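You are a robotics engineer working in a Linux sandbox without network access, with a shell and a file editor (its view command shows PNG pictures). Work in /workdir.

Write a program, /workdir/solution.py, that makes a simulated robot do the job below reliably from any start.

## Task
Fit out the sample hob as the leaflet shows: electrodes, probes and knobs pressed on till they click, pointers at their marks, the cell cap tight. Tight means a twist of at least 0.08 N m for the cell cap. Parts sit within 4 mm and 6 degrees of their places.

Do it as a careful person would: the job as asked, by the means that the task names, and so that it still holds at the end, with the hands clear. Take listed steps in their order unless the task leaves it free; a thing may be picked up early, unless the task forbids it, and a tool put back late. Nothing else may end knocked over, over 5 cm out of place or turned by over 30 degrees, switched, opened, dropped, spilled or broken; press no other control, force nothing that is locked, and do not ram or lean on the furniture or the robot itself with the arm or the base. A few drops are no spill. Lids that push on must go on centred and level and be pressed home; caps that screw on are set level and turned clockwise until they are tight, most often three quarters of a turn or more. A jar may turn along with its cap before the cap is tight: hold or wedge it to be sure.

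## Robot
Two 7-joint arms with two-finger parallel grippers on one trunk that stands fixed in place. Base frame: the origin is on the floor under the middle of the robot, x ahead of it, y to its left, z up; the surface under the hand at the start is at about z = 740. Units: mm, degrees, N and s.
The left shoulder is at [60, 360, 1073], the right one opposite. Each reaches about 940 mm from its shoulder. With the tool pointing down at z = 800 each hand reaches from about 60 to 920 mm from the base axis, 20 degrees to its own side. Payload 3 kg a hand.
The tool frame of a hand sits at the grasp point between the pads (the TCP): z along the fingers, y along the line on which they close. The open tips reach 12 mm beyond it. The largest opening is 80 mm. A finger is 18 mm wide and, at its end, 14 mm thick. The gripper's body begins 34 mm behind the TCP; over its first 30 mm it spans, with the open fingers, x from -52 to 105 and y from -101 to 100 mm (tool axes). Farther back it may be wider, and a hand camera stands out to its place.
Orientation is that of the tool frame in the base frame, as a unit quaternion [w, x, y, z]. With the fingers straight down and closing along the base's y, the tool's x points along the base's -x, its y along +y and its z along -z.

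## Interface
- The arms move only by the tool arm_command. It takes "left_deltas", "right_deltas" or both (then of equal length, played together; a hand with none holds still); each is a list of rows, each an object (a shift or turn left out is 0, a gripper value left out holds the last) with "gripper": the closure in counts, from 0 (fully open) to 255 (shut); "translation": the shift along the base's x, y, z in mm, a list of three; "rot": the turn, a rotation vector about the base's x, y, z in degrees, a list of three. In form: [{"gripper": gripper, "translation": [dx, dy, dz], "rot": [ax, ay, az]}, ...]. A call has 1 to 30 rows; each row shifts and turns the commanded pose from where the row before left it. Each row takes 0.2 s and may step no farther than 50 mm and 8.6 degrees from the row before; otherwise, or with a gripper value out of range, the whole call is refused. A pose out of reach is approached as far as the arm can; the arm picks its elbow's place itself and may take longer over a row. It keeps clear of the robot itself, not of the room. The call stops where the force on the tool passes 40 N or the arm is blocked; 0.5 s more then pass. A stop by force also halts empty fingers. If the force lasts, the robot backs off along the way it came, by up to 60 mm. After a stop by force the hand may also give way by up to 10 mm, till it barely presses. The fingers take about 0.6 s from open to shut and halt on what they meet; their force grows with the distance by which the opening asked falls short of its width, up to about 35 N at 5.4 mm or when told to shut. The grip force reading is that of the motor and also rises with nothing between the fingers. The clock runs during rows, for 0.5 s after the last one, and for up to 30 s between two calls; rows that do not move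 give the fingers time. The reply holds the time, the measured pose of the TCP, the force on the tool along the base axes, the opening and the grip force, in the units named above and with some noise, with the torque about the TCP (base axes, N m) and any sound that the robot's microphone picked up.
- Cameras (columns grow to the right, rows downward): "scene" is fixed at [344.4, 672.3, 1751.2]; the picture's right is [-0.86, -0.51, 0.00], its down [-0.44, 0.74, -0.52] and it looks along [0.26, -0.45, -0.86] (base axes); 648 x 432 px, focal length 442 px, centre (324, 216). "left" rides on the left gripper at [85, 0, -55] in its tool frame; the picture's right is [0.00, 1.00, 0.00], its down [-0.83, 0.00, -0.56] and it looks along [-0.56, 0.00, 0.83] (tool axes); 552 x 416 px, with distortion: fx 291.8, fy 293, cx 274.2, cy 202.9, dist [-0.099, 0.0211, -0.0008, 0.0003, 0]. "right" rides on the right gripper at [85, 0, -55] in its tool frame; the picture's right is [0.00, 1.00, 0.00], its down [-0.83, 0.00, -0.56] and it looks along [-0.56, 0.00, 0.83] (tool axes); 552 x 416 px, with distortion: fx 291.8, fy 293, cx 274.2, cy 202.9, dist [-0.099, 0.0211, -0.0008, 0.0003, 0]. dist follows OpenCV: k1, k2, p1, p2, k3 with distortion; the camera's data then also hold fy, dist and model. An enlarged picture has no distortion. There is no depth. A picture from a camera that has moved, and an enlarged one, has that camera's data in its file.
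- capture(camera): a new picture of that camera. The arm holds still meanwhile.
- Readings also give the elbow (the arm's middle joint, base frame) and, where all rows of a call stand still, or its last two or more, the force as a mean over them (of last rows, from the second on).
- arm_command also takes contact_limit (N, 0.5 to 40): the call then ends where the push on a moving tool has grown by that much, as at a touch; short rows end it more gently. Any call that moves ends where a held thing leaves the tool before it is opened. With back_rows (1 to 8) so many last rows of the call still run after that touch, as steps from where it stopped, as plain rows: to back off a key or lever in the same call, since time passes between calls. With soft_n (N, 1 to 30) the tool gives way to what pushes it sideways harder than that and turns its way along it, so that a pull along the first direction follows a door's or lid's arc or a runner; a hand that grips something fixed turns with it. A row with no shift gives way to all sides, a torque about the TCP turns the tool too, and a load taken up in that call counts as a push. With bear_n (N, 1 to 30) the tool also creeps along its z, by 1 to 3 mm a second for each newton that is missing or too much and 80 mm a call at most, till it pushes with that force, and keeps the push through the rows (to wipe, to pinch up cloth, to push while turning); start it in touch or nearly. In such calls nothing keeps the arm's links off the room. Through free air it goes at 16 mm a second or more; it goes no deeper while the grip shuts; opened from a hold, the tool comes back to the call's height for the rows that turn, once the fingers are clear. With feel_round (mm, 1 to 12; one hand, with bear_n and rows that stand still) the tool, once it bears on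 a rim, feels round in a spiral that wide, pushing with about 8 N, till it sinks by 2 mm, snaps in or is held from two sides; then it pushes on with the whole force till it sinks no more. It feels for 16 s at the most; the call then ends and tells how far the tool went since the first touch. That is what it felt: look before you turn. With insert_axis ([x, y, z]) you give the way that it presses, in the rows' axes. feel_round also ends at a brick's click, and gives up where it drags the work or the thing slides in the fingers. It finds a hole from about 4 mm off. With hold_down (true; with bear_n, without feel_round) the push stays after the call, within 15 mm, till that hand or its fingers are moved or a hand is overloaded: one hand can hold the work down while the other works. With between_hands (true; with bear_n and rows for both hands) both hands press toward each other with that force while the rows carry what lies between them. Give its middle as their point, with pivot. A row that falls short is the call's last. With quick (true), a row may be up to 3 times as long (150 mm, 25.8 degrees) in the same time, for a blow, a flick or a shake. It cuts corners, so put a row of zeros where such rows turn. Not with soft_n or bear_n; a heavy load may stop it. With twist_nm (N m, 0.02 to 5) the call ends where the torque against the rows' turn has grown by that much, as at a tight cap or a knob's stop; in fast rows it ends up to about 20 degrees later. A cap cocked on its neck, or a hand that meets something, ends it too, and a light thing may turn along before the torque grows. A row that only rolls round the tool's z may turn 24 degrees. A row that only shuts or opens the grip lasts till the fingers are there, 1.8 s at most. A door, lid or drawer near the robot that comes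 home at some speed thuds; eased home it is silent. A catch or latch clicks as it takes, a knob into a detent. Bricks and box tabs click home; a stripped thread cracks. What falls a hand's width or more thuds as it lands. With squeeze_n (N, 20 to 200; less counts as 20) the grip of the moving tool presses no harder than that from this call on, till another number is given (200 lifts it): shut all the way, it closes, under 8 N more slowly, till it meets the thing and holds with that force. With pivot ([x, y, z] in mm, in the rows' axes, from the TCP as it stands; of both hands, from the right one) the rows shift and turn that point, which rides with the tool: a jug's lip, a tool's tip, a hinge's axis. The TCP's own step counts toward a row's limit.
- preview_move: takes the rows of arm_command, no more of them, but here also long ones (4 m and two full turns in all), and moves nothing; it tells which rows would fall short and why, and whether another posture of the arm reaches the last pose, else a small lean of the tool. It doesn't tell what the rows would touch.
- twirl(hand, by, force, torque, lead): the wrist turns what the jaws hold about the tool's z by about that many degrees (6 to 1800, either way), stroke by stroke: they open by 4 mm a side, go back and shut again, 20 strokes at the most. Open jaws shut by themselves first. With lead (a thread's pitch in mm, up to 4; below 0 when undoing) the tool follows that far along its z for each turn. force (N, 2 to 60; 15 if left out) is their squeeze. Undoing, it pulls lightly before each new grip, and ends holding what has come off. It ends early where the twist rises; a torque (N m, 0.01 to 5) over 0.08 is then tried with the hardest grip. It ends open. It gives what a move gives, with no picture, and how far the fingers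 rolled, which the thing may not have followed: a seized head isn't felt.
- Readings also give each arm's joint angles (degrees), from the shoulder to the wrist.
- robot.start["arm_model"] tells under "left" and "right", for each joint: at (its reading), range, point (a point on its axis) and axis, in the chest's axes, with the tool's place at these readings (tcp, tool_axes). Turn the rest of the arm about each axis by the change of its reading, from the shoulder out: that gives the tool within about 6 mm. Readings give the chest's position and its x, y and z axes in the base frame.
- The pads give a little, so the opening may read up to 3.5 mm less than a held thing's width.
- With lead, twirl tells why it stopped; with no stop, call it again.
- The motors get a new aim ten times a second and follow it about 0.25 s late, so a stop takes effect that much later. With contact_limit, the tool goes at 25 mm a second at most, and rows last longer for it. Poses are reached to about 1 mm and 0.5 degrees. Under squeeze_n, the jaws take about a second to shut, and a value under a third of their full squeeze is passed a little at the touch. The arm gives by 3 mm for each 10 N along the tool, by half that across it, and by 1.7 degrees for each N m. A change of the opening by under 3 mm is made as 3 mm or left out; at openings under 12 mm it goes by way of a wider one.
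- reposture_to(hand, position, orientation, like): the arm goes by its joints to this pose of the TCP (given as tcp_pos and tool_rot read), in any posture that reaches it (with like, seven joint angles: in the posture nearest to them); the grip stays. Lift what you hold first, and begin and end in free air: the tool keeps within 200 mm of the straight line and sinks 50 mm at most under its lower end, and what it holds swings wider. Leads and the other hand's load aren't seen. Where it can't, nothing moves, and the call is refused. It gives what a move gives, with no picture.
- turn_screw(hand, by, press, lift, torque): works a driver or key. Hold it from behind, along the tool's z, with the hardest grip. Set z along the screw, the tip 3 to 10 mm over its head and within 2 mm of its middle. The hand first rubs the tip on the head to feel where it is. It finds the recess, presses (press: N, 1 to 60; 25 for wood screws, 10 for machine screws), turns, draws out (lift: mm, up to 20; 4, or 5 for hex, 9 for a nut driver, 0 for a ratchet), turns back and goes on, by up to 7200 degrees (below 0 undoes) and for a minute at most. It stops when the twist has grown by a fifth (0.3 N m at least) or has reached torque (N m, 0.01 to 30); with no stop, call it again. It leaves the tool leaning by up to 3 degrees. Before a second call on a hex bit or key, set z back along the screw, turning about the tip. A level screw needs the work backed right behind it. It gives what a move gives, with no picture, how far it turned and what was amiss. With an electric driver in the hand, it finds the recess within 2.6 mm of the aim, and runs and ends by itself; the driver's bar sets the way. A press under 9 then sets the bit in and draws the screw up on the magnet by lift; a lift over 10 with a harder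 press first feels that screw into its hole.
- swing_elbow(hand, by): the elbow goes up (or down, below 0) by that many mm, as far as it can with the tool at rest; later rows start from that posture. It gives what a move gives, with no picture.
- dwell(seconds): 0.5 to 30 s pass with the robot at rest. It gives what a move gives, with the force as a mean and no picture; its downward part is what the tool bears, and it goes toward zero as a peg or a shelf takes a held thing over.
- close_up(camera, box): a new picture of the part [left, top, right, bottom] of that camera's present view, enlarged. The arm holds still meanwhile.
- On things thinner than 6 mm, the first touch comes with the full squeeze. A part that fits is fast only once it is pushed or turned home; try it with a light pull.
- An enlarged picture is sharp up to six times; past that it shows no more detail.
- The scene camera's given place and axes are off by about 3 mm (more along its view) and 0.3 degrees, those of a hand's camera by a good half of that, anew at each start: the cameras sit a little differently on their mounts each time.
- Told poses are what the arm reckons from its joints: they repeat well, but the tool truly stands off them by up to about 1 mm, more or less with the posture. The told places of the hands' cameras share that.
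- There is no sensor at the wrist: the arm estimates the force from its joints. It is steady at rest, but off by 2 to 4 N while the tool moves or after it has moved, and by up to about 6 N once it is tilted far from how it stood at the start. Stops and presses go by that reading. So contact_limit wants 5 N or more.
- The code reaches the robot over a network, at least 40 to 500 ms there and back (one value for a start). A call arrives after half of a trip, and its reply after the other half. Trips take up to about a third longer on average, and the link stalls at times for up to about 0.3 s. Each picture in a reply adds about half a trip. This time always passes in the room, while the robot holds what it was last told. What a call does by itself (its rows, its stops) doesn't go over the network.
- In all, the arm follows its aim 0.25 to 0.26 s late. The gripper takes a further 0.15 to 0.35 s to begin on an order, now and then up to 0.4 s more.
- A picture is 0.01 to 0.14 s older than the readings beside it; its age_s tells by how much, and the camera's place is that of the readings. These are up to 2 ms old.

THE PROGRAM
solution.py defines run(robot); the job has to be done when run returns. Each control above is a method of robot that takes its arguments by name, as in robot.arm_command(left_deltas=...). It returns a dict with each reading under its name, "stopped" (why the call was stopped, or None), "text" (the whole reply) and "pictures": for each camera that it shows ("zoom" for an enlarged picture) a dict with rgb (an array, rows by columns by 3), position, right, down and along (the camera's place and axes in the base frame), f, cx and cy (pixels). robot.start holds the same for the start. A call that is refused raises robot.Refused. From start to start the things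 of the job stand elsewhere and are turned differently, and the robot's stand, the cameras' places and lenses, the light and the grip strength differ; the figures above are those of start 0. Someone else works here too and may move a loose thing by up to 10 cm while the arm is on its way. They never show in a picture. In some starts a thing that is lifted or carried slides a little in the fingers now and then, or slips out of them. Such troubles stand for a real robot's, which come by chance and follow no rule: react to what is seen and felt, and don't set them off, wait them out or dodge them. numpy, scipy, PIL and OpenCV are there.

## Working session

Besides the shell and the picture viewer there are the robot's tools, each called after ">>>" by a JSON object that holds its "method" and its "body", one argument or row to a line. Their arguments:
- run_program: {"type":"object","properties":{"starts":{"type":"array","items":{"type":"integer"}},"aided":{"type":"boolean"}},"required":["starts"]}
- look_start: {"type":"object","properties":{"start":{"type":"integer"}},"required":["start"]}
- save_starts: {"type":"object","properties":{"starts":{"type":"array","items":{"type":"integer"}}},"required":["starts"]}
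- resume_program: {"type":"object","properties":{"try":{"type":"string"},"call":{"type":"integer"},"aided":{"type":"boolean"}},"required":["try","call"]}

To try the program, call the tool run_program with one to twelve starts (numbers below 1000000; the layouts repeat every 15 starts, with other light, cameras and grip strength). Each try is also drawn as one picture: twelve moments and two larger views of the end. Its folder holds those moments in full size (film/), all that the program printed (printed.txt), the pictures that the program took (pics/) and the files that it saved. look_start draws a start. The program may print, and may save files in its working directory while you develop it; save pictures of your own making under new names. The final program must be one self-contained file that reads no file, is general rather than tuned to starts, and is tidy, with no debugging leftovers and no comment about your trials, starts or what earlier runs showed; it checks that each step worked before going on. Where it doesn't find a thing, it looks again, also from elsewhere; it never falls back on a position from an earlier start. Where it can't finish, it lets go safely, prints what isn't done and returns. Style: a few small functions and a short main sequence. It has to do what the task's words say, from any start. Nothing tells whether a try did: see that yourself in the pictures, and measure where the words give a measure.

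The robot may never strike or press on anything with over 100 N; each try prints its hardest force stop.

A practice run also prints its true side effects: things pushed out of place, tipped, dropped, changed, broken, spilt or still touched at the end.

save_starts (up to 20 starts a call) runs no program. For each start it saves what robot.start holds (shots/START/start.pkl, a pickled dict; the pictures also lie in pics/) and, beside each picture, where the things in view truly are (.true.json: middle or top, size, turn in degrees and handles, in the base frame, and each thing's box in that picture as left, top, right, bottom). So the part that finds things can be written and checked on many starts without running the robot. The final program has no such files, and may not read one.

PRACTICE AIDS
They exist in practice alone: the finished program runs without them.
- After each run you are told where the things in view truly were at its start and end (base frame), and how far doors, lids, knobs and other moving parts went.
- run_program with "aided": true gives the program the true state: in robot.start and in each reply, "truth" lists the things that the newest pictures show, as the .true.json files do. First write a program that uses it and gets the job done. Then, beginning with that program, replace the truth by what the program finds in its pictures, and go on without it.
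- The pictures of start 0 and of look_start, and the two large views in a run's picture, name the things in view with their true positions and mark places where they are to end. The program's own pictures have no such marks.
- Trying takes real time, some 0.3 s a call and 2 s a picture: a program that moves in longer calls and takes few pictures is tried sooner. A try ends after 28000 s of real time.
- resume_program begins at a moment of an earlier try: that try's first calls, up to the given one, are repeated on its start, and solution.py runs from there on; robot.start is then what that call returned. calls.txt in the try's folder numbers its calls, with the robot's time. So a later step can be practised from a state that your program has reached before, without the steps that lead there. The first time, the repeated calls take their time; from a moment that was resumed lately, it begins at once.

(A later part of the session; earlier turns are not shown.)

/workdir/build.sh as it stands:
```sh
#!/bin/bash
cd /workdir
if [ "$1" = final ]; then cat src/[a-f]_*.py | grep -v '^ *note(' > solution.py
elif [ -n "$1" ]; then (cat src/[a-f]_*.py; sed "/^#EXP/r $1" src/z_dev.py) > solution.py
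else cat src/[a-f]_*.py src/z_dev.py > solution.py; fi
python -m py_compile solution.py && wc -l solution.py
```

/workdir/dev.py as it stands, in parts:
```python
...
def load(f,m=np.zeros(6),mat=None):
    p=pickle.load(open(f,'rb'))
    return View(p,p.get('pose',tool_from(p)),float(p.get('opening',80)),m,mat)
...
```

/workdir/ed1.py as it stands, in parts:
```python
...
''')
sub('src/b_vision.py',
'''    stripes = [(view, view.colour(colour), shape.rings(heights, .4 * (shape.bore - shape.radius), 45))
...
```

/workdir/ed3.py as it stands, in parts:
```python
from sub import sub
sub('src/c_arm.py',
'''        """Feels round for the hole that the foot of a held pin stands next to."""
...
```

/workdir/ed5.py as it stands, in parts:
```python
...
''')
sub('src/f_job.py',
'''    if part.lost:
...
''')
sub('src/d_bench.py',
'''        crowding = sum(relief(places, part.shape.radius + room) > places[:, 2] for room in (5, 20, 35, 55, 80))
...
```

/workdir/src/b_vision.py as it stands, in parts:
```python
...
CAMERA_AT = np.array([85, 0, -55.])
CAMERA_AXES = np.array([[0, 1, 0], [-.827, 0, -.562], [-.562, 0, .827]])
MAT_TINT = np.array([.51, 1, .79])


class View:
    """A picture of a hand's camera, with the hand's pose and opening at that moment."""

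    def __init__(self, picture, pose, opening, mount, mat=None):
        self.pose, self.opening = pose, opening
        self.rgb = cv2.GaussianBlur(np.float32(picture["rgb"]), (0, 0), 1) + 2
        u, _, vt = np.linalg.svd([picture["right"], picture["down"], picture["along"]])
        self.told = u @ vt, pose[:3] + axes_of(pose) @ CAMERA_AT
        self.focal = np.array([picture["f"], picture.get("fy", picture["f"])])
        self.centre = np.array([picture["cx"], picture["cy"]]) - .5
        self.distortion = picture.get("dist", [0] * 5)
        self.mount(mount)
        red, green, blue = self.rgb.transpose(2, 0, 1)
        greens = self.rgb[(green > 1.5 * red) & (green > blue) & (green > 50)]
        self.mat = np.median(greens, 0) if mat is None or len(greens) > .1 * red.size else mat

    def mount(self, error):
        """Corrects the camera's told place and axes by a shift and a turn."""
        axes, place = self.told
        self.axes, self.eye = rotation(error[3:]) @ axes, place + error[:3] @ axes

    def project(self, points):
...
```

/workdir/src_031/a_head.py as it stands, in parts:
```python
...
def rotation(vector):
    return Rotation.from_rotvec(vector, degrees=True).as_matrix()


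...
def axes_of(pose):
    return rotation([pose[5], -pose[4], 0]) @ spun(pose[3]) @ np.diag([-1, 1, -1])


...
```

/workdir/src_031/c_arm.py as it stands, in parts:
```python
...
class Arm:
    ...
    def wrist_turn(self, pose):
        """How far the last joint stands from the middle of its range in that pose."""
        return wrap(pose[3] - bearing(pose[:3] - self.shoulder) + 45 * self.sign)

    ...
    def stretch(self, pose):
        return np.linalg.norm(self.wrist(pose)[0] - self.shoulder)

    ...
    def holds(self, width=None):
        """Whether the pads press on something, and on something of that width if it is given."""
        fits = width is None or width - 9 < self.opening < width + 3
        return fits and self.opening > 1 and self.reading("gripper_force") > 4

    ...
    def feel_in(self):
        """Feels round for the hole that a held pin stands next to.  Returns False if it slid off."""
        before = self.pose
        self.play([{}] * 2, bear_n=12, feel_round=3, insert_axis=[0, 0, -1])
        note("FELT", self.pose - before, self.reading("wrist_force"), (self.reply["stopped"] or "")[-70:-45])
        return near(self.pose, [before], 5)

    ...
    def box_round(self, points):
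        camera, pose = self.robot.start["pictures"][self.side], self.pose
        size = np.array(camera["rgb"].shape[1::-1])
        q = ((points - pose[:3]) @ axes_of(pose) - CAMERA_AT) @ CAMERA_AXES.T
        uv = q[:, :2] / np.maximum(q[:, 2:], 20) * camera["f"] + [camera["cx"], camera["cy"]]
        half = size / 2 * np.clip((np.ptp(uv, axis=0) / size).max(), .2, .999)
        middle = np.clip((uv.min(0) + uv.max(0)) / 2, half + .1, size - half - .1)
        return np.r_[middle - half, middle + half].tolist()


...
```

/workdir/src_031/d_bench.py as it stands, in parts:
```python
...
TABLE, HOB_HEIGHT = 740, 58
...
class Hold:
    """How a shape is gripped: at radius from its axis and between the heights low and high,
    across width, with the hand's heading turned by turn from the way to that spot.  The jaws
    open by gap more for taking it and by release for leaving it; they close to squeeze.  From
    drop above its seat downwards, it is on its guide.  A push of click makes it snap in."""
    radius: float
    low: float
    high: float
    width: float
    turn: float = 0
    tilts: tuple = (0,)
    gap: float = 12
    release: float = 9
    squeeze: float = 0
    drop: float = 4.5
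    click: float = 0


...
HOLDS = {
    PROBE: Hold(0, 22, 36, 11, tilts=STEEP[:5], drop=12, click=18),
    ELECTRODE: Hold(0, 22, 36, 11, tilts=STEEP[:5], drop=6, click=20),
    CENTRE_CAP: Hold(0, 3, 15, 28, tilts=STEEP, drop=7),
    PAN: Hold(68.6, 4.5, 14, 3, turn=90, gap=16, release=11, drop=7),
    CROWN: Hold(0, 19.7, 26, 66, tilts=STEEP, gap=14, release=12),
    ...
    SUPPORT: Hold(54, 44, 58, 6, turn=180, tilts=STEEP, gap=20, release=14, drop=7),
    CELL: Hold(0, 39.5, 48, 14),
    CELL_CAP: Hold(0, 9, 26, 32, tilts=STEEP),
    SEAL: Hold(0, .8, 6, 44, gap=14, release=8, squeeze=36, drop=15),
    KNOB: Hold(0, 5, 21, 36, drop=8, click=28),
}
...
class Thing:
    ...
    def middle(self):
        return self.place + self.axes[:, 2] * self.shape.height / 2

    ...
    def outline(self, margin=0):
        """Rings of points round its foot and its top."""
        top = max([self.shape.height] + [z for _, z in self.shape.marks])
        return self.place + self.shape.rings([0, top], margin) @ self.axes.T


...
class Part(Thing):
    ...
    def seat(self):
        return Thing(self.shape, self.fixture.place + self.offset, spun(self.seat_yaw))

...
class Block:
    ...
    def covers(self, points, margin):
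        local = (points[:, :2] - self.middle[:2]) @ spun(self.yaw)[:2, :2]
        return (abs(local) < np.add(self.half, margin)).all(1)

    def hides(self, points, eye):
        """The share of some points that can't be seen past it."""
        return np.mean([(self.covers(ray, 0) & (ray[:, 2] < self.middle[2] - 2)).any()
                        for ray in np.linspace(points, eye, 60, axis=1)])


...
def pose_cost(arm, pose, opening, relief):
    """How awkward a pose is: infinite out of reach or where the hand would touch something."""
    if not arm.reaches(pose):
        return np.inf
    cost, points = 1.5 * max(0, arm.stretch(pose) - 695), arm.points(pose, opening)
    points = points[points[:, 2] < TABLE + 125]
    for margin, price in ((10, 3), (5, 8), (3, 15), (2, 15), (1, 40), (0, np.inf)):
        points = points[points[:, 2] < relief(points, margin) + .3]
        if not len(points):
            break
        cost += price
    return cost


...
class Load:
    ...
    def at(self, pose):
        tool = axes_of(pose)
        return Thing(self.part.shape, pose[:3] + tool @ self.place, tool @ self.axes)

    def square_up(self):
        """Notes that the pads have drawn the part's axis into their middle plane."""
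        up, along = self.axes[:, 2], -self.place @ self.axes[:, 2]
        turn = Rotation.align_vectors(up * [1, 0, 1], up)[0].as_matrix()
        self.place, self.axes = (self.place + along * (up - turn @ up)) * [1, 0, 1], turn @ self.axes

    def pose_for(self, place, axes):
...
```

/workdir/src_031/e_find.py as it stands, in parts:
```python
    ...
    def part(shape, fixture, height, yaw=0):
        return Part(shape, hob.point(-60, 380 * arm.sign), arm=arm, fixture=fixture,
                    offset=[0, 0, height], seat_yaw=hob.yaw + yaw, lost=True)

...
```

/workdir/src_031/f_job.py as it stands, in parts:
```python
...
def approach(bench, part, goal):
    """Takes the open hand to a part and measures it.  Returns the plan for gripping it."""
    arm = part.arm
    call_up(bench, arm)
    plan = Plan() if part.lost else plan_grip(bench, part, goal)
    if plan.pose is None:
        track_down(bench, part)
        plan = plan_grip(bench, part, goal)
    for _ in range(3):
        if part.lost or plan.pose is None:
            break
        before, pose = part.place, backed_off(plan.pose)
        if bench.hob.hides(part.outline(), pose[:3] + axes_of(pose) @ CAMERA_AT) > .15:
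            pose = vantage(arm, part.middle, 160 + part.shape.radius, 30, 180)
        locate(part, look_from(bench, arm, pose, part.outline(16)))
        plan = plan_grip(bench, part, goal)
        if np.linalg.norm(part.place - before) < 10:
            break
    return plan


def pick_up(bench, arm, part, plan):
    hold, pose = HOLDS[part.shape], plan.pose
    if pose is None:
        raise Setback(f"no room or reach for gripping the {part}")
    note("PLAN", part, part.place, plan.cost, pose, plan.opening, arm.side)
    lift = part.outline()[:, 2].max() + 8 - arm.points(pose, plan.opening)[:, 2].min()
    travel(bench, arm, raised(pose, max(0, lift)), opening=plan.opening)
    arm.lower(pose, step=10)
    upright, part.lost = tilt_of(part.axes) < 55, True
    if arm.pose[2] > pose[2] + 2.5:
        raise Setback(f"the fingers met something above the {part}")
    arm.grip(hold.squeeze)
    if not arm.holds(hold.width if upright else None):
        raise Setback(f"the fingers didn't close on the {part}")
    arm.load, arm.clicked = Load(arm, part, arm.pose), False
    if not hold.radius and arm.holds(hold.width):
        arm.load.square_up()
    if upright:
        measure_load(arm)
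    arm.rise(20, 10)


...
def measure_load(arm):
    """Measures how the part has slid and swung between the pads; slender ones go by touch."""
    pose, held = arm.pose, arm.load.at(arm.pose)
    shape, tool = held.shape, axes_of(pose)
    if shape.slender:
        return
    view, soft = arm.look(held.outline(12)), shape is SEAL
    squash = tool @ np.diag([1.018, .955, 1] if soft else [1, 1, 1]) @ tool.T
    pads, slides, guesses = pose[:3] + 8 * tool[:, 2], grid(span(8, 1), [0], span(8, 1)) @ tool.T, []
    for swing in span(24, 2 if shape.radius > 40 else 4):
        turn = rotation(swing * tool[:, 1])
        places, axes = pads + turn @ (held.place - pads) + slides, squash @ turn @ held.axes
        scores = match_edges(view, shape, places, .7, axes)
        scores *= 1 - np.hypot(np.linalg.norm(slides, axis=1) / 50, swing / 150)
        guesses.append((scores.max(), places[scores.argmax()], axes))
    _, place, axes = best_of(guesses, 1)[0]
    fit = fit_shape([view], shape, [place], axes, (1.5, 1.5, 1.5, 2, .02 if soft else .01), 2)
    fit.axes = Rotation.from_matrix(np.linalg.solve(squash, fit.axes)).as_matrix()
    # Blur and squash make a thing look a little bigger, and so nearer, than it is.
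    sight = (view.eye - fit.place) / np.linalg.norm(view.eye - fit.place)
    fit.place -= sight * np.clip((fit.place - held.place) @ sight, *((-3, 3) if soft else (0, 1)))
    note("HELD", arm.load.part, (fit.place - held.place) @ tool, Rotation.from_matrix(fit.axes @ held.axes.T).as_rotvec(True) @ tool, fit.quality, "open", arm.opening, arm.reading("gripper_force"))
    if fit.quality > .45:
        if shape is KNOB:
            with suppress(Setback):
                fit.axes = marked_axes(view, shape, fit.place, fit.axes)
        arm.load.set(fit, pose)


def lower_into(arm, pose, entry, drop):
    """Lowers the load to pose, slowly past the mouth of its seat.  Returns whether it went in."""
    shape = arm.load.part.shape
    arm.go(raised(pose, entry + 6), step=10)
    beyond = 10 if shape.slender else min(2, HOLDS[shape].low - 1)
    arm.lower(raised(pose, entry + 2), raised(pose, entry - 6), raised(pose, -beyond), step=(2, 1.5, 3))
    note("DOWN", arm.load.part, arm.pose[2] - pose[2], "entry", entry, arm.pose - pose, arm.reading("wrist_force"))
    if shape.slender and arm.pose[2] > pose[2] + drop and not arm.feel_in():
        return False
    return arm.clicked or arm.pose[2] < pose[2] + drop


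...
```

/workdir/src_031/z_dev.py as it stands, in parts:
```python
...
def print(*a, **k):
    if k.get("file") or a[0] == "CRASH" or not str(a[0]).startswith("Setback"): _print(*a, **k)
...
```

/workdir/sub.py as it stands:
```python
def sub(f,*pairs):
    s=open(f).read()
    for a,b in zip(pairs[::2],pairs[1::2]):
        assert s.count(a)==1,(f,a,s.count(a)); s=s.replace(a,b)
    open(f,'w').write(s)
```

View /workdir/m.png

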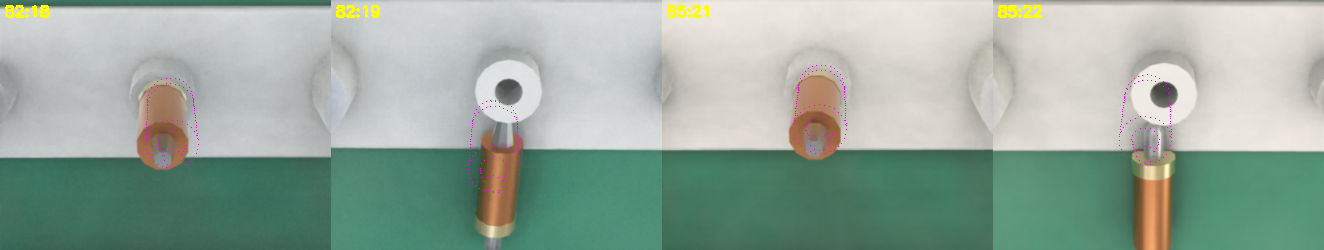

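```bash
cd /workdir && cat > ed6.py <<'EOF'
from sub import sub
sub('src/b_vision.py',
'''MAT_TINT = np.array([.51, 1, .79])

''','''MAT_TINT = np.array([.51, 1, .79])


def camera_of(pose):
    return pose[:3] + axes_of(pose) @ CAMERA_AT

''',
'''        self.told = u @ vt, pose[:3] + axes_of(pose) @ CAMERA_AT
''','''        self.told_axes = u @ vt
''',
'''        """Corrects the camera's told place and axes by a shift and a turn."""
        axes, place = self.told
        self.axes, self.eye = rotation(error[3:]) @ axes, place + error[:3] @ axes
''','''        """Corrects the camera's place on the hand and its told axes by a shift and a turn."""
        self.eye = camera_of(self.pose) + error[:3] @ self.told_axes
        self.axes = rotation(error[3:]) @ self.told_axes
''')
sub('src/c_arm.py',
'''        """Feels round for the hole that a held pin stands next to.  Returns False if it slid off."""''',
'''        """Feels round till the held part sinks into its seat.  Returns False if it slid off."""''',
'''        q = ((points - pose[:3]) @ axes_of(pose) - CAMERA_AT) @ CAMERA_AXES.T
''','''        q = (points - camera_of(pose)) @ axes_of(pose) @ CAMERA_AXES.T
''')
sub('src/d_bench.py',
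'''    drop above its seat downwards, it is on its guide.  A push of click makes it snap in."""''',
'''    drop above its seat downwards, it is on its guide; a snug one is felt onto that guide.
    A push of click makes it snap in."""''',
'''    click: float = 0
''','''    snug: bool = False
    click: float = 0
''',
'drop=12, click=18)','drop=12, snug=True, click=18)',
'drop=6, click=20)','drop=6, snug=True, click=20)',
'Hold(0, 39.5, 48, 14)','Hold(0, 39.5, 48, 14, snug=True)',
'squeeze=36, drop=15)','squeeze=36, drop=7, snug=True)',
'drop=8, click=28)','drop=8, snug=True, click=28)',
'''    def hides(self, points, eye):
        """The share of some points that can't be seen past it."""
        return np.mean([(self.covers(ray, 0) & (ray[:, 2] < self.middle[2] - 2)).any()
                        for ray in np.linspace(points, eye, 60, axis=1)])
''','''    def hides(self, thing, pose):
        """Whether it hides much of a thing from the camera of a hand in that pose."""
        return np.mean([(self.covers(ray, 0) & (ray[:, 2] < self.middle[2] - 2)).any()
                        for ray in np.linspace(thing.outline(), camera_of(pose), 60, axis=1)]) > .15
''',
'''    cost, points = 1.5 * max(0, arm.stretch(pose) - 695), arm.points(pose, opening)
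    points = points[points[:, 2] < TABLE + 125]
''','''    cost = 1.5 * max(0, arm.stretch(pose) - 695) + max(0, abs(arm.wrist_turn(pose)) - 140)
    points = arm.points(pose, opening)
    points = points[points[:, 2] < TABLE + 125]
''',
'''        """Notes that the pads have drawn the part's axis into their middle plane."""
        up, along = self.axes[:, 2], -self.place @ self.axes[:, 2]
        turn = Rotation.align_vectors(up * [1, 0, 1], up)[0].as_matrix()
        self.place, self.axes = (self.place + along * (up - turn @ up)) * [1, 0, 1], turn @ self.axes
''','''        """Notes that pads which close across the part draw its axis into their middle plane."""
        hold, up = HOLDS[self.part.shape], self.axes[:, 2]
        if not hold.radius and self.arm.holds(hold.width):
            turn = Rotation.align_vectors(up * [1, 0, 1], up)[0].as_matrix()
            self.place = (self.place - self.place @ up * (up - turn @ up)) * [1, 0, 1]
            self.axes = turn @ self.axes
''')
sub('src/f_job.py',
'''        if bench.hob.hides(part.outline(), pose[:3] + axes_of(pose) @ CAMERA_AT) > .15:
''','''        if bench.hob.hides(part, pose):
''',
'''    if not hold.radius and arm.holds(hold.width):
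        arm.load.square_up()
    if upright:
        measure_load(arm)
''','''    arm.load.square_up()
    if upright and not bench.hob.hides(part, arm.pose):
        measure_load(arm)
''',
'''    pose, held = arm.pose, arm.load.at(arm.pose)
    shape, tool = held.shape, axes_of(pose)
''','''    arm.load.square_up()
    pose, held = arm.pose, arm.load.at(arm.pose)
    shape, tool = held.shape, axes_of(pose)
''',
'''    if shape.slender and arm.pose[2] > pose[2] + drop and not arm.feel_in():
''','''    if HOLDS[shape].snug and arm.pose[2] > pose[2] + drop and not arm.feel_in():
''')
EOF
python ed6.py && ./build.sh && awk 'length>110 && !/note\(/' src/[a-f]*.py; python - <<'EOF'
import numpy as np
p=np.array([1.,2,3]);u=np.array([.1,.2,.97]);w=np.array([.3,.1,.2])
print(p - p @ u * w, p + (-p @ u) * w)
EOF
time timeout 560 python mock.py 2>&1 | grep -v "fitted out" | cut -c1-130
```

```text
1573 solution.py
[-0.023  1.659  2.318] [-0.023  1.659  2.318]
0 robot 614s calls 244 cpu 23s ringr c24 t0 y168 | capl c38 t45 y-180
1 robot 616s calls 246 cpu 26s ringr c24 t0 y174 | capl c36 t45 y-180
2 robot 620s calls 246 cpu 25s ringr c39 t0 y163 | capl c37 t45 y180
3 robot 621s calls 246 cpu 28s capl c26 t20 y-40 | crownl c28 t45 y-165 | ringr c24 t0 y176 | capl c38 t45 y-180
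4 robot 610s calls 242 cpu 24s ringr c24 t0 y176 | capl c38 t45 y-180
5 robot 608s calls 240 cpu 23s ringr c39 t0 y160 | capl c38 t45 y-180
6 robot 604s calls 240 cpu 24s ringr c39 t0 y163 | capl c37 t45 y-180
7 robot 608s calls 241 cpu 24s ringr c27 t0 y166 | capl c38 t45 y-180
8 robot 603s calls 240 cpu 24s ringr c24 t0 y177 | capl c38 t45 y-180
9 robot 615s calls 246 cpu 25s ringr c24 t0 y176 | capl c38 t45 y-180
10 robot 619s calls 247 cpu 26s ringr c27 t0 y158 | capl c38 t45 y-180
11 robot 604s calls 240 cpu 24s ringr c24 t0 y177 | capl c38 t45 y-180
12 robot 626s calls 248 cpu 25s ringr c24 t0 y168 | capl c38 t45 y-180
13 robot 631s calls 250 cpu 31s ROOM left hand's centre cap 46 ["left hand's knob"] [np.float64(18.810707857987374)] | ringr c27 t
14 robot 600s calls 238 cpu 24s ringr c24 t0 y170 | capl c39 t45 y-180
real	3m15.480s
user	5m35.028s
sys	0m37.891s
```

```bash
cd /workdir && python - <<'EOF'
from sub import sub
sub('src/d_bench.py','squeeze=36, drop=7, snug=True)','squeeze=36, drop=15, snug=True)')
EOF
./build.sh
```

```text
1573 solution.py
```

>>> {"method": "run_program", "body": {
  "starts": [88,89,90,91,92,93,94,95,96,97,98,99]
}}

```text
start 88: the program ran to its end; ended at 828 s after 379 calls; force stops 0; side effects: none; picture: runs/035_start88/film.png
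truly, at the start (base frame, mm): drip pan middle [645.0, 430.0, 747.0], turned -90.0 degrees; burner crown middle [871.0, 607.0, 753.0], turned -93.0 degrees; flame ring middle [695.0, 577.0, 746.0], turned -86.0 degrees; centre cap middle [604.0, 261.0, 748.0], turned -91.0 degrees; pan support middle [817.0, 428.0, 769.0], turned -95.0 degrees; knob seal middle [582.0, 565.0, 743.0], turned -71.0 degrees; drip pan middle [677.0, -235.0, 747.0], turned -90.0 degrees; burner crown middle [851.0, -417.0, 753.0], turned -74.0 degrees; flame ring middle [707.0, -381.0, 746.0], turned -84.0 degrees; centre cap middle [587.0, -70.0, 748.0], turned -101.0 degrees; pan support middle [868.0, -240.0, 769.0], turned -87.0 degrees; knob seal middle [563.0, -404.0, 743.0], turned -94.0 degrees; igniter cell middle [588.0, 100.0, 769.0], turned -90.0 degrees; burner electrode middle [588.0, 195.0, 767.0], turned -90.0 degrees; flame probe middle [588.0, 150.0, 767.0], turned -90.0 degrees; pointer knob middle [612.0, 310.0, 751.0], turned -90.0 degrees
truly, at the end (base frame, mm): drip pan middle [810.0, 222.0, 805.0], turned -93.0 degrees; burner crown middle [811.0, 222.0, 816.0], turned -92.0 degrees; flame ring middle [811.0, 223.0, 828.0], turned -86.0 degrees; centre cap middle [811.0, 222.0, 828.0], turned -91.0 degrees; pan support middle [811.0, 223.0, 827.0], turned -90.0 degrees; knob seal middle [685.0, 176.0, 801.0], turned -50.0 degrees; drip pan middle [810.0, -22.0, 805.0], turned -105.0 degrees; burner crown middle [810.0, -21.0, 816.0], turned -69.0 degrees; flame ring middle [810.0, -21.0, 828.0], turned -104.0 degrees; centre cap middle [810.0, -21.0, 828.0], turned -97.0 degrees; pan support middle [810.0, -22.0, 827.0], turned -90.0 degrees; knob seal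 middle [685.0, 25.0, 801.0], turned -129.0 degrees; igniter cell middle [685.0, 101.0, 797.0], turned 100.0 degrees; burner electrode middle [832.0, 222.0, 822.0], turned -90.0 degrees; flame probe middle [789.0, 222.0, 822.0], turned -100.0 degrees; pointer knob middle [685.0, 175.0, 817.0], turned -89.0 degrees
The hob is fitted out.

start 89: the program ran to its end; ended at 1298 s after 559 calls; force stops 0; side effects: none; picture: runs/035_start89/film.png
truly, at the start (base frame, mm): drip pan middle [649.0, 434.0, 747.0], turned -90.0 degrees; burner crown middle [867.0, 606.0, 753.0], turned -83.0 degrees; flame ring middle [680.0, 591.0, 746.0], turned -85.0 degrees; centre cap middle [618.0, 274.0, 748.0], turned -81.0 degrees; pan support middle [830.0, 435.0, 769.0], turned -90.0 degrees; knob seal middle [572.0, 548.0, 743.0], turned -87.0 degrees; drip pan middle [643.0, -243.0, 747.0], turned -96.0 degrees; burner crown middle [852.0, -426.0, 753.0], turned -102.0 degrees; flame ring middle [694.0, -419.0, 746.0], turned -85.0 degrees; centre cap middle [584.0, -66.0, 748.0], turned -60.0 degrees; pan support middle [820.0, -219.0, 769.0], turned -88.0 degrees; knob seal middle [584.0, -377.0, 743.0], turned -120.0 degrees; igniter cell middle [588.0, 100.0, 769.0], turned -90.0 degrees; burner electrode middle [588.0, 195.0, 767.0], turned -90.0 degrees; flame probe middle [588.0, 150.0, 767.0], turned -90.0 degrees; pointer knob middle [584.0, 323.0, 751.0], turned -91.0 degrees
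truly, at the end (base frame, mm): drip pan middle [810.0, 223.0, 805.0], turned -94.0 degrees; burner crown middle [810.0, 221.0, 816.0], turned -87.0 degrees; flame ring middle [810.0, 220.0, 828.0], turned -146.0 degrees; centre cap middle [648.0, 450.0, 748.0], turned -81.0 degrees; pan support middle [810.0, 222.0, 827.0], turned -90.0 degrees; knob seal middle [685.0, 176.0, 801.0], turned -78.0 degrees; drip pan middle [810.0, -23.0, 805.0], turned -116.0 degrees; burner crown middle [810.0, -22.0, 816.0], turned -97.0 degrees; flame ring middle [810.0, -23.0, 828.0], turned -110.0 degrees; centre cap middle [810.0, -22.0, 828.0], turned -59.0 degrees; pan support middle [811.0, -23.0, 827.0], turned -90.0 degrees; burner electrode middle [832.0, 222.0, 822.0], turned -90.0 degrees; flame probe middle [789.0, 222.0, 822.0], turned -100.0 degrees; pointer knob middle [685.0, 175.0, 817.0], turned -89.0 degrees; burner electrode middle [831.0, -22.0, 822.0], turned -85.0 degrees; flame probe middle [789.0, -22.0, 822.0], turned 90.0 degrees
The hob is fitted out.

start 90: the program ran to its end; ended at 634 s after 361 calls; force stops 0; side effects: none; picture: runs/035_start90/film.png
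truly, at the start (base frame, mm): drip pan middle [618.0, 442.0, 747.0], turned -95.0 degrees; burner crown middle [826.0, 608.0, 753.0], turned -99.0 degrees; flame ring middle [700.0, 588.0, 746.0], turned -80.0 degrees; centre cap middle [567.0, 276.0, 748.0], turned -73.0 degrees; pan support middle [821.0, 422.0, 769.0], turned -89.0 degrees; knob seal middle [577.0, 565.0, 743.0], turned -80.0 degrees; drip pan middle [619.0, -253.0, 747.0], turned -89.0 degrees; burner crown middle [820.0, -385.0, 753.0], turned -118.0 degrees; flame ring middle [687.0, -418.0, 746.0], turned -102.0 degrees; centre cap middle [583.0, -77.0, 748.0], turned -71.0 degrees; pan support middle [865.0, -225.0, 769.0], turned -86.0 degrees; knob seal middle [589.0, -390.0, 743.0], turned -106.0 degrees; igniter cell middle [588.0, 100.0, 769.0], turned -90.0 degrees; burner electrode middle [588.0, 195.0, 767.0], turned -90.0 degrees; flame probe middle [588.0, 150.0, 767.0], turned -90.0 degrees; pointer knob middle [588.0, 328.0, 751.0], turned -90.0 degrees
truly, at the end (base frame, mm): drip pan middle [810.0, 223.0, 805.0], turned -94.0 degrees; burner crown middle [810.0, 221.0, 816.0], turned -99.0 degrees; flame ring middle [811.0, 221.0, 828.0], turned -126.0 degrees; centre cap middle [811.0, 222.0, 828.0], turned -73.0 degrees; pan support middle [811.0, 222.0, 827.0], turned -91.0 degrees; knob seal middle [685.0, 176.0, 801.0], turned -80.0 degrees; drip pan middle [810.0, -23.0, 805.0], turned -104.0 degrees; burner crown middle [811.0, -22.0, 816.0], turned -113.0 degrees; flame ring middle [811.0, -23.0, 828.0], turned -127.0 degrees; centre cap middle [811.0, -22.0, 828.0], turned -76.0 degrees; pan support middle [809.0, -23.0, 827.0], turned -90.0 degrees; knob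 seal middle [685.0, 25.0, 801.0], turned -108.0 degrees; igniter cell middle [686.0, 100.0, 797.0], turned 100.0 degrees; burner electrode middle [832.0, 222.0, 822.0], turned -100.0 degrees; flame probe middle [789.0, 222.0, 822.0], turned -95.0 degrees; pointer knob middle [685.0, 175.0, 817.0], turned -89.0 degrees
The hob is fitted out.

start 91: the program ran to its end; ended at 780 s after 374 calls; force stops 0; side effects: none; picture: runs/035_start91/film.png
truly, at the start (base frame, mm): drip pan middle [632.0, 445.0, 747.0], turned -93.0 degrees; burner crown middle [844.0, 590.0, 753.0], turned -70.0 degrees; flame ring middle [707.0, 625.0, 746.0], turned -88.0 degrees; centre cap middle [576.0, 262.0, 748.0], turned -59.0 degrees; pan support middle [830.0, 435.0, 769.0], turned -90.0 degrees; knob seal middle [610.0, 593.0, 743.0], turned -99.0 degrees; drip pan middle [679.0, -258.0, 747.0], turned -89.0 degrees; burner crown middle [846.0, -406.0, 753.0], turned -54.0 degrees; flame ring middle [688.0, -402.0, 746.0], turned -81.0 degrees; centre cap middle [568.0, -64.0, 748.0], turned -69.0 degrees; pan support middle [858.0, -228.0, 769.0], turned -100.0 degrees; knob seal middle [593.0, -411.0, 743.0], turned -96.0 degrees; igniter cell middle [588.0, 100.0, 769.0], turned -90.0 degrees; burner electrode middle [588.0, 195.0, 767.0], turned -90.0 degrees; flame probe middle [588.0, 150.0, 767.0], turned -90.0 degrees; pointer knob middle [569.0, 327.0, 751.0], turned -99.0 degrees
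truly, at the end (base frame, mm): drip pan middle [810.0, 222.0, 805.0], turned -94.0 degrees; burner crown middle [811.0, 222.0, 816.0], turned -70.0 degrees; flame ring middle [812.0, 222.0, 828.0], turned -119.0 degrees; centre cap middle [810.0, 222.0, 828.0], turned -59.0 degrees; pan support middle [811.0, 223.0, 827.0], turned -89.0 degrees; knob seal middle [685.0, 176.0, 801.0], turned -99.0 degrees; drip pan middle [810.0, -23.0, 805.0], turned -93.0 degrees; burner crown middle [810.0, -22.0, 816.0], turned -48.0 degrees; flame ring middle [810.0, -23.0, 828.0], turned -103.0 degrees; centre cap middle [809.0, -22.0, 828.0], turned -68.0 degrees; pan support middle [811.0, -23.0, 827.0], turned -90.0 degrees; knob seal middle [685.0, 24.0, 801.0], turned -103.0 degrees; igniter cell middle [686.0, 100.0, 797.0], turned 100.0 degrees; burner electrode middle [832.0, 222.0, 822.0], turned -90.0 degrees; flame probe middle [789.0, 222.0, 822.0], turned -100.0 degrees; pointer knob middle [685.0, 175.0, 817.0], turned -89.0 degrees
The hob is fitted out.

start 92: the program ran to its end; ended at 671 s after 367 calls; force stops 0; side effects: none; picture: runs/035_start92/film.png
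truly, at the start (base frame, mm): drip pan middle [641.0, 436.0, 747.0], turned -86.0 degrees; burner crown middle [865.0, 623.0, 753.0], turned -120.0 degrees; flame ring middle [702.0, 585.0, 746.0], turned -76.0 degrees; centre cap middle [597.0, 275.0, 748.0], turned -122.0 degrees; pan support middle [830.0, 422.0, 769.0], turned -88.0 degrees; knob seal middle [568.0, 552.0, 743.0], turned -82.0 degrees; drip pan middle [648.0, -247.0, 747.0], turned -81.0 degrees; burner crown middle [872.0, -410.0, 753.0], turned -103.0 degrees; flame ring middle [708.0, -410.0, 746.0], turned -92.0 degrees; centre cap middle [561.0, -73.0, 748.0], turned -69.0 degrees; pan support middle [844.0, -233.0, 769.0], turned -96.0 degrees; knob seal middle [597.0, -373.0, 743.0], turned -53.0 degrees; igniter cell middle [588.0, 100.0, 769.0], turned -90.0 degrees; burner electrode middle [588.0, 195.0, 767.0], turned -90.0 degrees; flame probe middle [588.0, 150.0, 767.0], turned -90.0 degrees; pointer knob middle [588.0, 328.0, 751.0], turned -90.0 degrees
truly, at the end (base frame, mm): drip pan middle [810.0, 223.0, 805.0], turned -88.0 degrees; burner crown middle [811.0, 222.0, 816.0], turned -121.0 degrees; flame ring middle [811.0, 221.0, 828.0], turned -81.0 degrees; centre cap middle [810.0, 222.0, 828.0], turned -125.0 degrees; pan support middle [811.0, 223.0, 827.0], turned -90.0 degrees; knob seal middle [684.0, 175.0, 801.0], turned -82.0 degrees; drip pan middle [810.0, -23.0, 805.0], turned -99.0 degrees; burner crown middle [810.0, -22.0, 816.0], turned -98.0 degrees; flame ring middle [810.0, -23.0, 828.0], turned -117.0 degrees; centre cap middle [810.0, -22.0, 828.0], turned -34.0 degrees; pan support middle [811.0, -22.0, 827.0], turned -90.0 degrees; knob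 seal middle [685.0, 24.0, 801.0], turned -54.0 degrees; igniter cell middle [684.0, 100.0, 797.0], turned 89.0 degrees; burner electrode middle [832.0, 222.0, 822.0], turned -90.0 degrees; flame probe middle [789.0, 222.0, 822.0], turned -100.0 degrees; pointer knob middle [685.0, 175.0, 817.0], turned -90.0 degrees
The hob is fitted out.

start 93: the program ran to its end; ended at 712 s after 368 calls; force stops 0; side effects: none; picture: runs/035_start93/film.png
truly, at the start (base frame, mm): drip pan middle [623.0, 443.0, 747.0], turned -100.0 degrees; burner crown middle [902.0, 621.0, 753.0], turned -60.0 degrees; flame ring middle [689.0, 623.0, 746.0], turned -82.0 degrees; centre cap middle [599.0, 277.0, 748.0], turned -100.0 degrees; pan support middle [821.0, 427.0, 769.0], turned -89.0 degrees; knob seal middle [569.0, 588.0, 743.0], turned -78.0 degrees; drip pan middle [624.0, -245.0, 747.0], turned -100.0 degrees; burner crown middle [874.0, -424.0, 753.0], turned -78.0 degrees; flame ring middle [704.0, -410.0, 746.0], turned -109.0 degrees; centre cap middle [602.0, -60.0, 748.0], turned -72.0 degrees; pan support middle [845.0, -232.0, 769.0], turned -91.0 degrees; knob seal middle [587.0, -375.0, 743.0], turned -54.0 degrees; igniter cell middle [588.0, 100.0, 769.0], turned -90.0 degrees; burner electrode middle [588.0, 195.0, 767.0], turned -90.0 degrees; flame probe middle [588.0, 150.0, 767.0], turned -90.0 degrees; pointer knob middle [595.0, 328.0, 751.0], turned -90.0 degrees
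truly, at the end (base frame, mm): drip pan middle [810.0, 223.0, 805.0], turned -95.0 degrees; burner crown middle [811.0, 223.0, 816.0], turned -60.0 degrees; flame ring middle [810.0, 224.0, 828.0], turned -82.0 degrees; centre cap middle [810.0, 222.0, 828.0], turned -100.0 degrees; pan support middle [811.0, 223.0, 827.0], turned -90.0 degrees; knob seal middle [685.0, 175.0, 801.0], turned -77.0 degrees; drip pan middle [809.0, -22.0, 805.0], turned -116.0 degrees; burner crown middle [810.0, -22.0, 816.0], turned -68.0 degrees; flame ring middle [810.0, -23.0, 828.0], turned -135.0 degrees; centre cap middle [810.0, -23.0, 828.0], turned -72.0 degrees; pan support middle [809.0, -22.0, 827.0], turned -90.0 degrees; knob seal middle [684.0, 26.0, 801.0], turned -55.0 degrees; igniter cell middle [685.0, 100.0, 797.0], turned 100.0 degrees; burner electrode middle [832.0, 222.0, 822.0], turned -90.0 degrees; flame probe middle [789.0, 222.0, 822.0], turned -100.0 degrees; pointer knob middle [685.0, 175.0, 817.0], turned -91.0 degrees
The hob is fitted out.

start 94: the program ran to its end; ended at 756 s after 408 calls; force stops 0; side effects: none; picture: runs/035_start94/film.png
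truly, at the start (base frame, mm): drip pan middle [614.0, 432.0, 747.0], turned -92.0 degrees; burner crown middle [862.0, 616.0, 753.0], turned -66.0 degrees; flame ring middle [702.0, 589.0, 746.0], turned -99.0 degrees; centre cap middle [562.0, 260.0, 748.0], turned -69.0 degrees; pan support middle [818.0, 436.0, 769.0], turned -92.0 degrees; knob seal middle [593.0, 611.0, 743.0], turned -121.0 degrees; drip pan middle [651.0, -248.0, 747.0], turned -98.0 degrees; burner crown middle [832.0, -393.0, 753.0], turned -83.0 degrees; flame ring middle [706.0, -417.0, 746.0], turned -79.0 degrees; centre cap middle [564.0, -59.0, 748.0], turned -82.0 degrees; pan support middle [846.0, -237.0, 769.0], turned -84.0 degrees; knob seal middle [586.0, -409.0, 743.0], turned -84.0 degrees; igniter cell middle [588.0, 100.0, 769.0], turned -90.0 degrees; burner electrode middle [588.0, 195.0, 767.0], turned -90.0 degrees; flame probe middle [588.0, 150.0, 767.0], turned -90.0 degrees; pointer knob middle [593.0, 316.0, 751.0], turned -99.0 degrees
truly, at the end (base frame, mm): drip pan middle [809.0, 222.0, 805.0], turned -94.0 degrees; burner crown middle [809.0, 222.0, 816.0], turned -66.0 degrees; flame ring middle [809.0, 222.0, 828.0], turned -47.0 degrees; centre cap middle [810.0, 222.0, 828.0], turned -69.0 degrees; pan support middle [809.0, 223.0, 827.0], turned -90.0 degrees; knob seal middle [685.0, 174.0, 801.0], turned -121.0 degrees; drip pan middle [810.0, -23.0, 805.0], turned -116.0 degrees; burner crown middle [811.0, -22.0, 816.0], turned -78.0 degrees; flame ring middle [811.0, -22.0, 828.0], turned -107.0 degrees; centre cap middle [811.0, -22.0, 828.0], turned -82.0 degrees; pan support middle [811.0, -23.0, 827.0], turned -90.0 degrees; knob seal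 middle [685.0, 24.0, 801.0], turned -83.0 degrees; igniter cell middle [685.0, 99.0, 797.0], turned 90.0 degrees; burner electrode middle [832.0, 222.0, 822.0], turned -90.0 degrees; flame probe middle [789.0, 222.0, 822.0], turned -90.0 degrees; pointer knob middle [685.0, 175.0, 817.0], turned -90.0 degrees
The hob is fitted out.

start 95: the program ran to its end; ended at 790 s after 411 calls; force stops 0; side effects: none; picture: runs/035_start95/film.png
truly, at the start (base frame, mm): drip pan middle [634.0, 437.0, 747.0], turned -90.0 degrees; burner crown middle [827.0, 621.0, 753.0], turned -100.0 degrees; flame ring middle [688.0, 600.0, 746.0], turned -108.0 degrees; centre cap middle [555.0, 258.0, 748.0], turned -78.0 degrees; pan support middle [830.0, 435.0, 769.0], turned -90.0 degrees; knob seal middle [587.0, 560.0, 743.0], turned -107.0 degrees; drip pan middle [628.0, -234.0, 747.0], turned -88.0 degrees; burner crown middle [890.0, -400.0, 753.0], turned -82.0 degrees; flame ring middle [711.0, -429.0, 746.0], turned -95.0 degrees; centre cap middle [586.0, -66.0, 748.0], turned -91.0 degrees; pan support middle [826.0, -225.0, 769.0], turned -97.0 degrees; knob seal middle [592.0, -397.0, 743.0], turned -88.0 degrees; igniter cell middle [588.0, 100.0, 769.0], turned -90.0 degrees; burner electrode middle [588.0, 195.0, 767.0], turned -90.0 degrees; flame probe middle [588.0, 150.0, 767.0], turned -90.0 degrees; pointer knob middle [611.0, 305.0, 751.0], turned -99.0 degrees
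truly, at the end (base frame, mm): drip pan middle [810.0, 221.0, 805.0], turned -95.0 degrees; burner crown middle [810.0, 222.0, 816.0], turned -100.0 degrees; flame ring middle [811.0, 221.0, 828.0], turned -163.0 degrees; centre cap middle [810.0, 222.0, 828.0], turned -68.0 degrees; pan support middle [810.0, 222.0, 827.0], turned -90.0 degrees; knob seal middle [685.0, 176.0, 801.0], turned -113.0 degrees; drip pan middle [809.0, -23.0, 805.0], turned -107.0 degrees; burner crown middle [811.0, -22.0, 816.0], turned -82.0 degrees; flame ring middle [810.0, -22.0, 828.0], turned -120.0 degrees; centre cap middle [811.0, -22.0, 828.0], turned -91.0 degrees; pan support middle [810.0, -23.0, 827.0], turned -90.0 degrees; knob seal middle [685.0, 25.0, 801.0], turned -83.0 degrees; igniter cell middle [686.0, 101.0, 797.0], turned 100.0 degrees; burner electrode middle [832.0, 222.0, 822.0], turned -90.0 degrees; flame probe middle [789.0, 222.0, 822.0], turned -98.0 degrees; pointer knob middle [685.0, 175.0, 817.0], turned -90.0 degrees
The hob is fitted out.

start 96: the program ran to its end; ended at 1040 s after 370 calls; force stops 0; side effects: none; picture: runs/035_start96/film.png
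truly, at the start (base frame, mm): drip pan middle [635.0, 454.0, 747.0], turned -88.0 degrees; burner crown middle [833.0, 626.0, 753.0], turned -124.0 degrees; flame ring middle [713.0, 629.0, 746.0], turned -91.0 degrees; centre cap middle [612.0, 277.0, 748.0], turned -80.0 degrees; pan support middle [826.0, 432.0, 769.0], turned -92.0 degrees; knob seal middle [616.0, 587.0, 743.0], turned -64.0 degrees; drip pan middle [677.0, -243.0, 747.0], turned -99.0 degrees; burner crown middle [835.0, -402.0, 753.0], turned -83.0 degrees; flame ring middle [706.0, -406.0, 746.0], turned -77.0 degrees; centre cap middle [559.0, -76.0, 748.0], turned -84.0 degrees; pan support middle [863.0, -246.0, 769.0], turned -94.0 degrees; knob seal middle [592.0, -391.0, 743.0], turned -70.0 degrees; igniter cell middle [588.0, 100.0, 769.0], turned -90.0 degrees; burner electrode middle [588.0, 195.0, 767.0], turned -90.0 degrees; flame probe middle [588.0, 150.0, 767.0], turned -90.0 degrees; pointer knob middle [608.0, 343.0, 751.0], turned -69.0 degrees
truly, at the end (base frame, mm): drip pan middle [809.0, 223.0, 805.0], turned -92.0 degrees; burner crown middle [811.0, 221.0, 816.0], turned -120.0 degrees; flame ring middle [810.0, 220.0, 828.0], turned -120.0 degrees; centre cap middle [810.0, 221.0, 828.0], turned -80.0 degrees; pan support middle [809.0, 222.0, 827.0], turned -90.0 degrees; knob seal middle [616.0, 587.0, 743.0], turned -64.0 degrees; drip pan middle [810.0, -23.0, 805.0], turned -116.0 degrees; burner crown middle [810.0, -21.0, 816.0], turned -78.0 degrees; flame ring middle [810.0, -22.0, 828.0], turned -101.0 degrees; centre cap middle [810.0, -22.0, 828.0], turned -79.0 degrees; pan support middle [811.0, -22.0, 827.0], turned -90.0 degrees; knob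 seal middle [592.0, -391.0, 743.0], turned -70.0 degrees; igniter cell middle [685.0, 99.0, 797.0], turned 78.0 degrees; burner electrode middle [831.0, 222.0, 822.0], turned -90.0 degrees; flame probe middle [789.0, 222.0, 822.0], turned -90.0 degrees; pointer knob middle [608.0, 343.0, 751.0], turned -69.0 degrees
Not done: left hand's cell cap, left hand's knob seal, left hand's knob, right hand's knob seal, right hand's knob.

start 97: the program ran to its end; ended at 987 s after 420 calls; force stops 1, the hardest at 40 N; side effects: none; picture: runs/035_start97/film.png
truly, at the start (base frame, mm): drip pan middle [615.0, 436.0, 747.0], turned -90.0 degrees; burner crown middle [850.0, 614.0, 753.0], turned -57.0 degrees; flame ring middle [707.0, 597.0, 746.0], turned -91.0 degrees; centre cap middle [608.0, 265.0, 748.0], turned -61.0 degrees; pan support middle [817.0, 440.0, 769.0], turned -89.0 degrees; knob seal middle [562.0, 569.0, 743.0], turned -95.0 degrees; drip pan middle [653.0, -255.0, 747.0], turned -87.0 degrees; burner crown middle [917.0, -399.0, 753.0], turned -64.0 degrees; flame ring middle [700.0, -421.0, 746.0], turned -104.0 degrees; centre cap middle [575.0, -76.0, 748.0], turned -99.0 degrees; pan support middle [835.0, -232.0, 769.0], turned -92.0 degrees; knob seal middle [582.0, -401.0, 743.0], turned -78.0 degrees; igniter cell middle [588.0, 100.0, 769.0], turned -90.0 degrees; burner electrode middle [588.0, 195.0, 767.0], turned -90.0 degrees; flame probe middle [588.0, 150.0, 767.0], turned -90.0 degrees; pointer knob middle [603.0, 325.0, 751.0], turned -79.0 degrees
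truly, at the end (base frame, mm): drip pan middle [810.0, 222.0, 805.0], turned -93.0 degrees; burner crown middle [811.0, 222.0, 816.0], turned -54.0 degrees; flame ring middle [811.0, 222.0, 828.0], turned -132.0 degrees; centre cap middle [810.0, 221.0, 828.0], turned -62.0 degrees; pan support middle [811.0, 221.0, 827.0], turned -90.0 degrees; knob seal middle [685.0, 175.0, 801.0], turned -86.0 degrees; drip pan middle [809.0, -23.0, 805.0], turned -108.0 degrees; burner crown middle [811.0, -22.0, 816.0], turned -64.0 degrees; flame ring middle [811.0, -22.0, 828.0], turned -130.0 degrees; centre cap middle [811.0, -22.0, 828.0], turned -89.0 degrees; pan support middle [808.0, -25.0, 827.0], turned -90.0 degrees; knob seal middle [685.0, 24.0, 801.0], turned -77.0 degrees; burner electrode middle [832.0, 222.0, 822.0], turned -90.0 degrees; flame probe middle [789.0, 222.0, 822.0], turned -100.0 degrees; pointer knob middle [685.0, 175.0, 817.0], turned -88.0 degrees; burner electrode middle [832.0, -22.0, 822.0], turned -82.0 degrees
The hob is fitted out.

start 98: the program ran to its end; ended at 681 s after 366 calls; force stops 0; side effects: none; picture: runs/035_start98/film.png
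truly, at the start (base frame, mm): drip pan middle [638.0, 447.0, 747.0], turned -99.0 degrees; burner crown middle [846.0, 604.0, 753.0], turned -104.0 degrees; flame ring middle [693.0, 596.0, 746.0], turned -98.0 degrees; centre cap middle [566.0, 258.0, 748.0], turned -89.0 degrees; pan support middle [827.0, 435.0, 769.0], turned -91.0 degrees; knob seal middle [573.0, 608.0, 743.0], turned -89.0 degrees; drip pan middle [627.0, -235.0, 747.0], turned -90.0 degrees; burner crown middle [868.0, -407.0, 753.0], turned -112.0 degrees; flame ring middle [689.0, -371.0, 746.0], turned -94.0 degrees; centre cap middle [596.0, -61.0, 748.0], turned -92.0 degrees; pan support middle [918.0, -238.0, 769.0], turned -88.0 degrees; knob seal middle [593.0, -363.0, 743.0], turned -98.0 degrees; igniter cell middle [588.0, 100.0, 769.0], turned -90.0 degrees; burner electrode middle [588.0, 195.0, 767.0], turned -90.0 degrees; flame probe middle [588.0, 150.0, 767.0], turned -90.0 degrees; pointer knob middle [578.0, 329.0, 751.0], turned -105.0 degrees
truly, at the end (base frame, mm): drip pan middle [810.0, 223.0, 805.0], turned -95.0 degrees; burner crown middle [811.0, 222.0, 816.0], turned -107.0 degrees; flame ring middle [811.0, 223.0, 828.0], turned -108.0 degrees; centre cap middle [811.0, 221.0, 828.0], turned -89.0 degrees; pan support middle [812.0, 223.0, 827.0], turned -90.0 degrees; knob seal middle [684.0, 175.0, 801.0], turned -90.0 degrees; drip pan middle [810.0, -23.0, 805.0], turned -111.0 degrees; burner crown middle [811.0, -22.0, 816.0], turned -107.0 degrees; flame ring middle [811.0, -23.0, 828.0], turned -114.0 degrees; centre cap middle [811.0, -22.0, 828.0], turned -97.0 degrees; pan support middle [812.0, -23.0, 827.0], turned -90.0 degrees; knob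 seal middle [686.0, 25.0, 801.0], turned -63.0 degrees; igniter cell middle [686.0, 99.0, 797.0], turned 90.0 degrees; burner electrode middle [832.0, 222.0, 822.0], turned -88.0 degrees; flame probe middle [789.0, 222.0, 822.0], turned -90.0 degrees; pointer knob middle [685.0, 175.0, 817.0], turned -88.0 degrees
The hob is fitted out.

start 99: the program ran to its end; ended at 701 s after 373 calls; force stops 0; side effects: none; picture: runs/035_start99/film.png
truly, at the start (base frame, mm): drip pan middle [621.0, 454.0, 747.0], turned -95.0 degrees; burner crown middle [861.0, 562.0, 753.0], turned -89.0 degrees; flame ring middle [694.0, 610.0, 746.0], turned -84.0 degrees; centre cap middle [568.0, 275.0, 748.0], turned -86.0 degrees; pan support middle [831.0, 424.0, 769.0], turned -90.0 degrees; knob seal middle [578.0, 580.0, 743.0], turned -89.0 degrees; drip pan middle [634.0, -249.0, 747.0], turned -77.0 degrees; burner crown middle [842.0, -409.0, 753.0], turned -64.0 degrees; flame ring middle [701.0, -419.0, 746.0], turned -79.0 degrees; centre cap middle [610.0, -59.0, 748.0], turned -71.0 degrees; pan support middle [861.0, -242.0, 769.0], turned -87.0 degrees; knob seal middle [595.0, -371.0, 743.0], turned -90.0 degrees; igniter cell middle [588.0, 100.0, 769.0], turned -90.0 degrees; burner electrode middle [588.0, 195.0, 767.0], turned -90.0 degrees; flame probe middle [588.0, 150.0, 767.0], turned -90.0 degrees; pointer knob middle [607.0, 332.0, 751.0], turned -87.0 degrees
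truly, at the end (base frame, mm): drip pan middle [810.0, 222.0, 805.0], turned -94.0 degrees; burner crown middle [811.0, 221.0, 816.0], turned -89.0 degrees; flame ring middle [812.0, 222.0, 828.0], turned -84.0 degrees; centre cap middle [810.0, 221.0, 828.0], turned -85.0 degrees; pan support middle [811.0, 222.0, 827.0], turned -90.0 degrees; knob seal middle [685.0, 176.0, 801.0], turned -89.0 degrees; drip pan middle [810.0, -23.0, 805.0], turned -94.0 degrees; burner crown middle [809.0, -22.0, 816.0], turned -59.0 degrees; flame ring middle [809.0, -22.0, 828.0], turned -99.0 degrees; centre cap middle [811.0, -22.0, 828.0], turned -70.0 degrees; pan support middle [809.0, -23.0, 827.0], turned -90.0 degrees; knob seal middle [685.0, 24.0, 801.0], turned -91.0 degrees; igniter cell middle [686.0, 100.0, 797.0], turned 90.0 degrees; burner electrode middle [832.0, 222.0, 822.0], turned -90.0 degrees; flame probe middle [789.0, 222.0, 822.0], turned -90.0 degrees; pointer knob middle [685.0, 175.0, 817.0], turned -90.0 degrees
The hob is fitted out.
```

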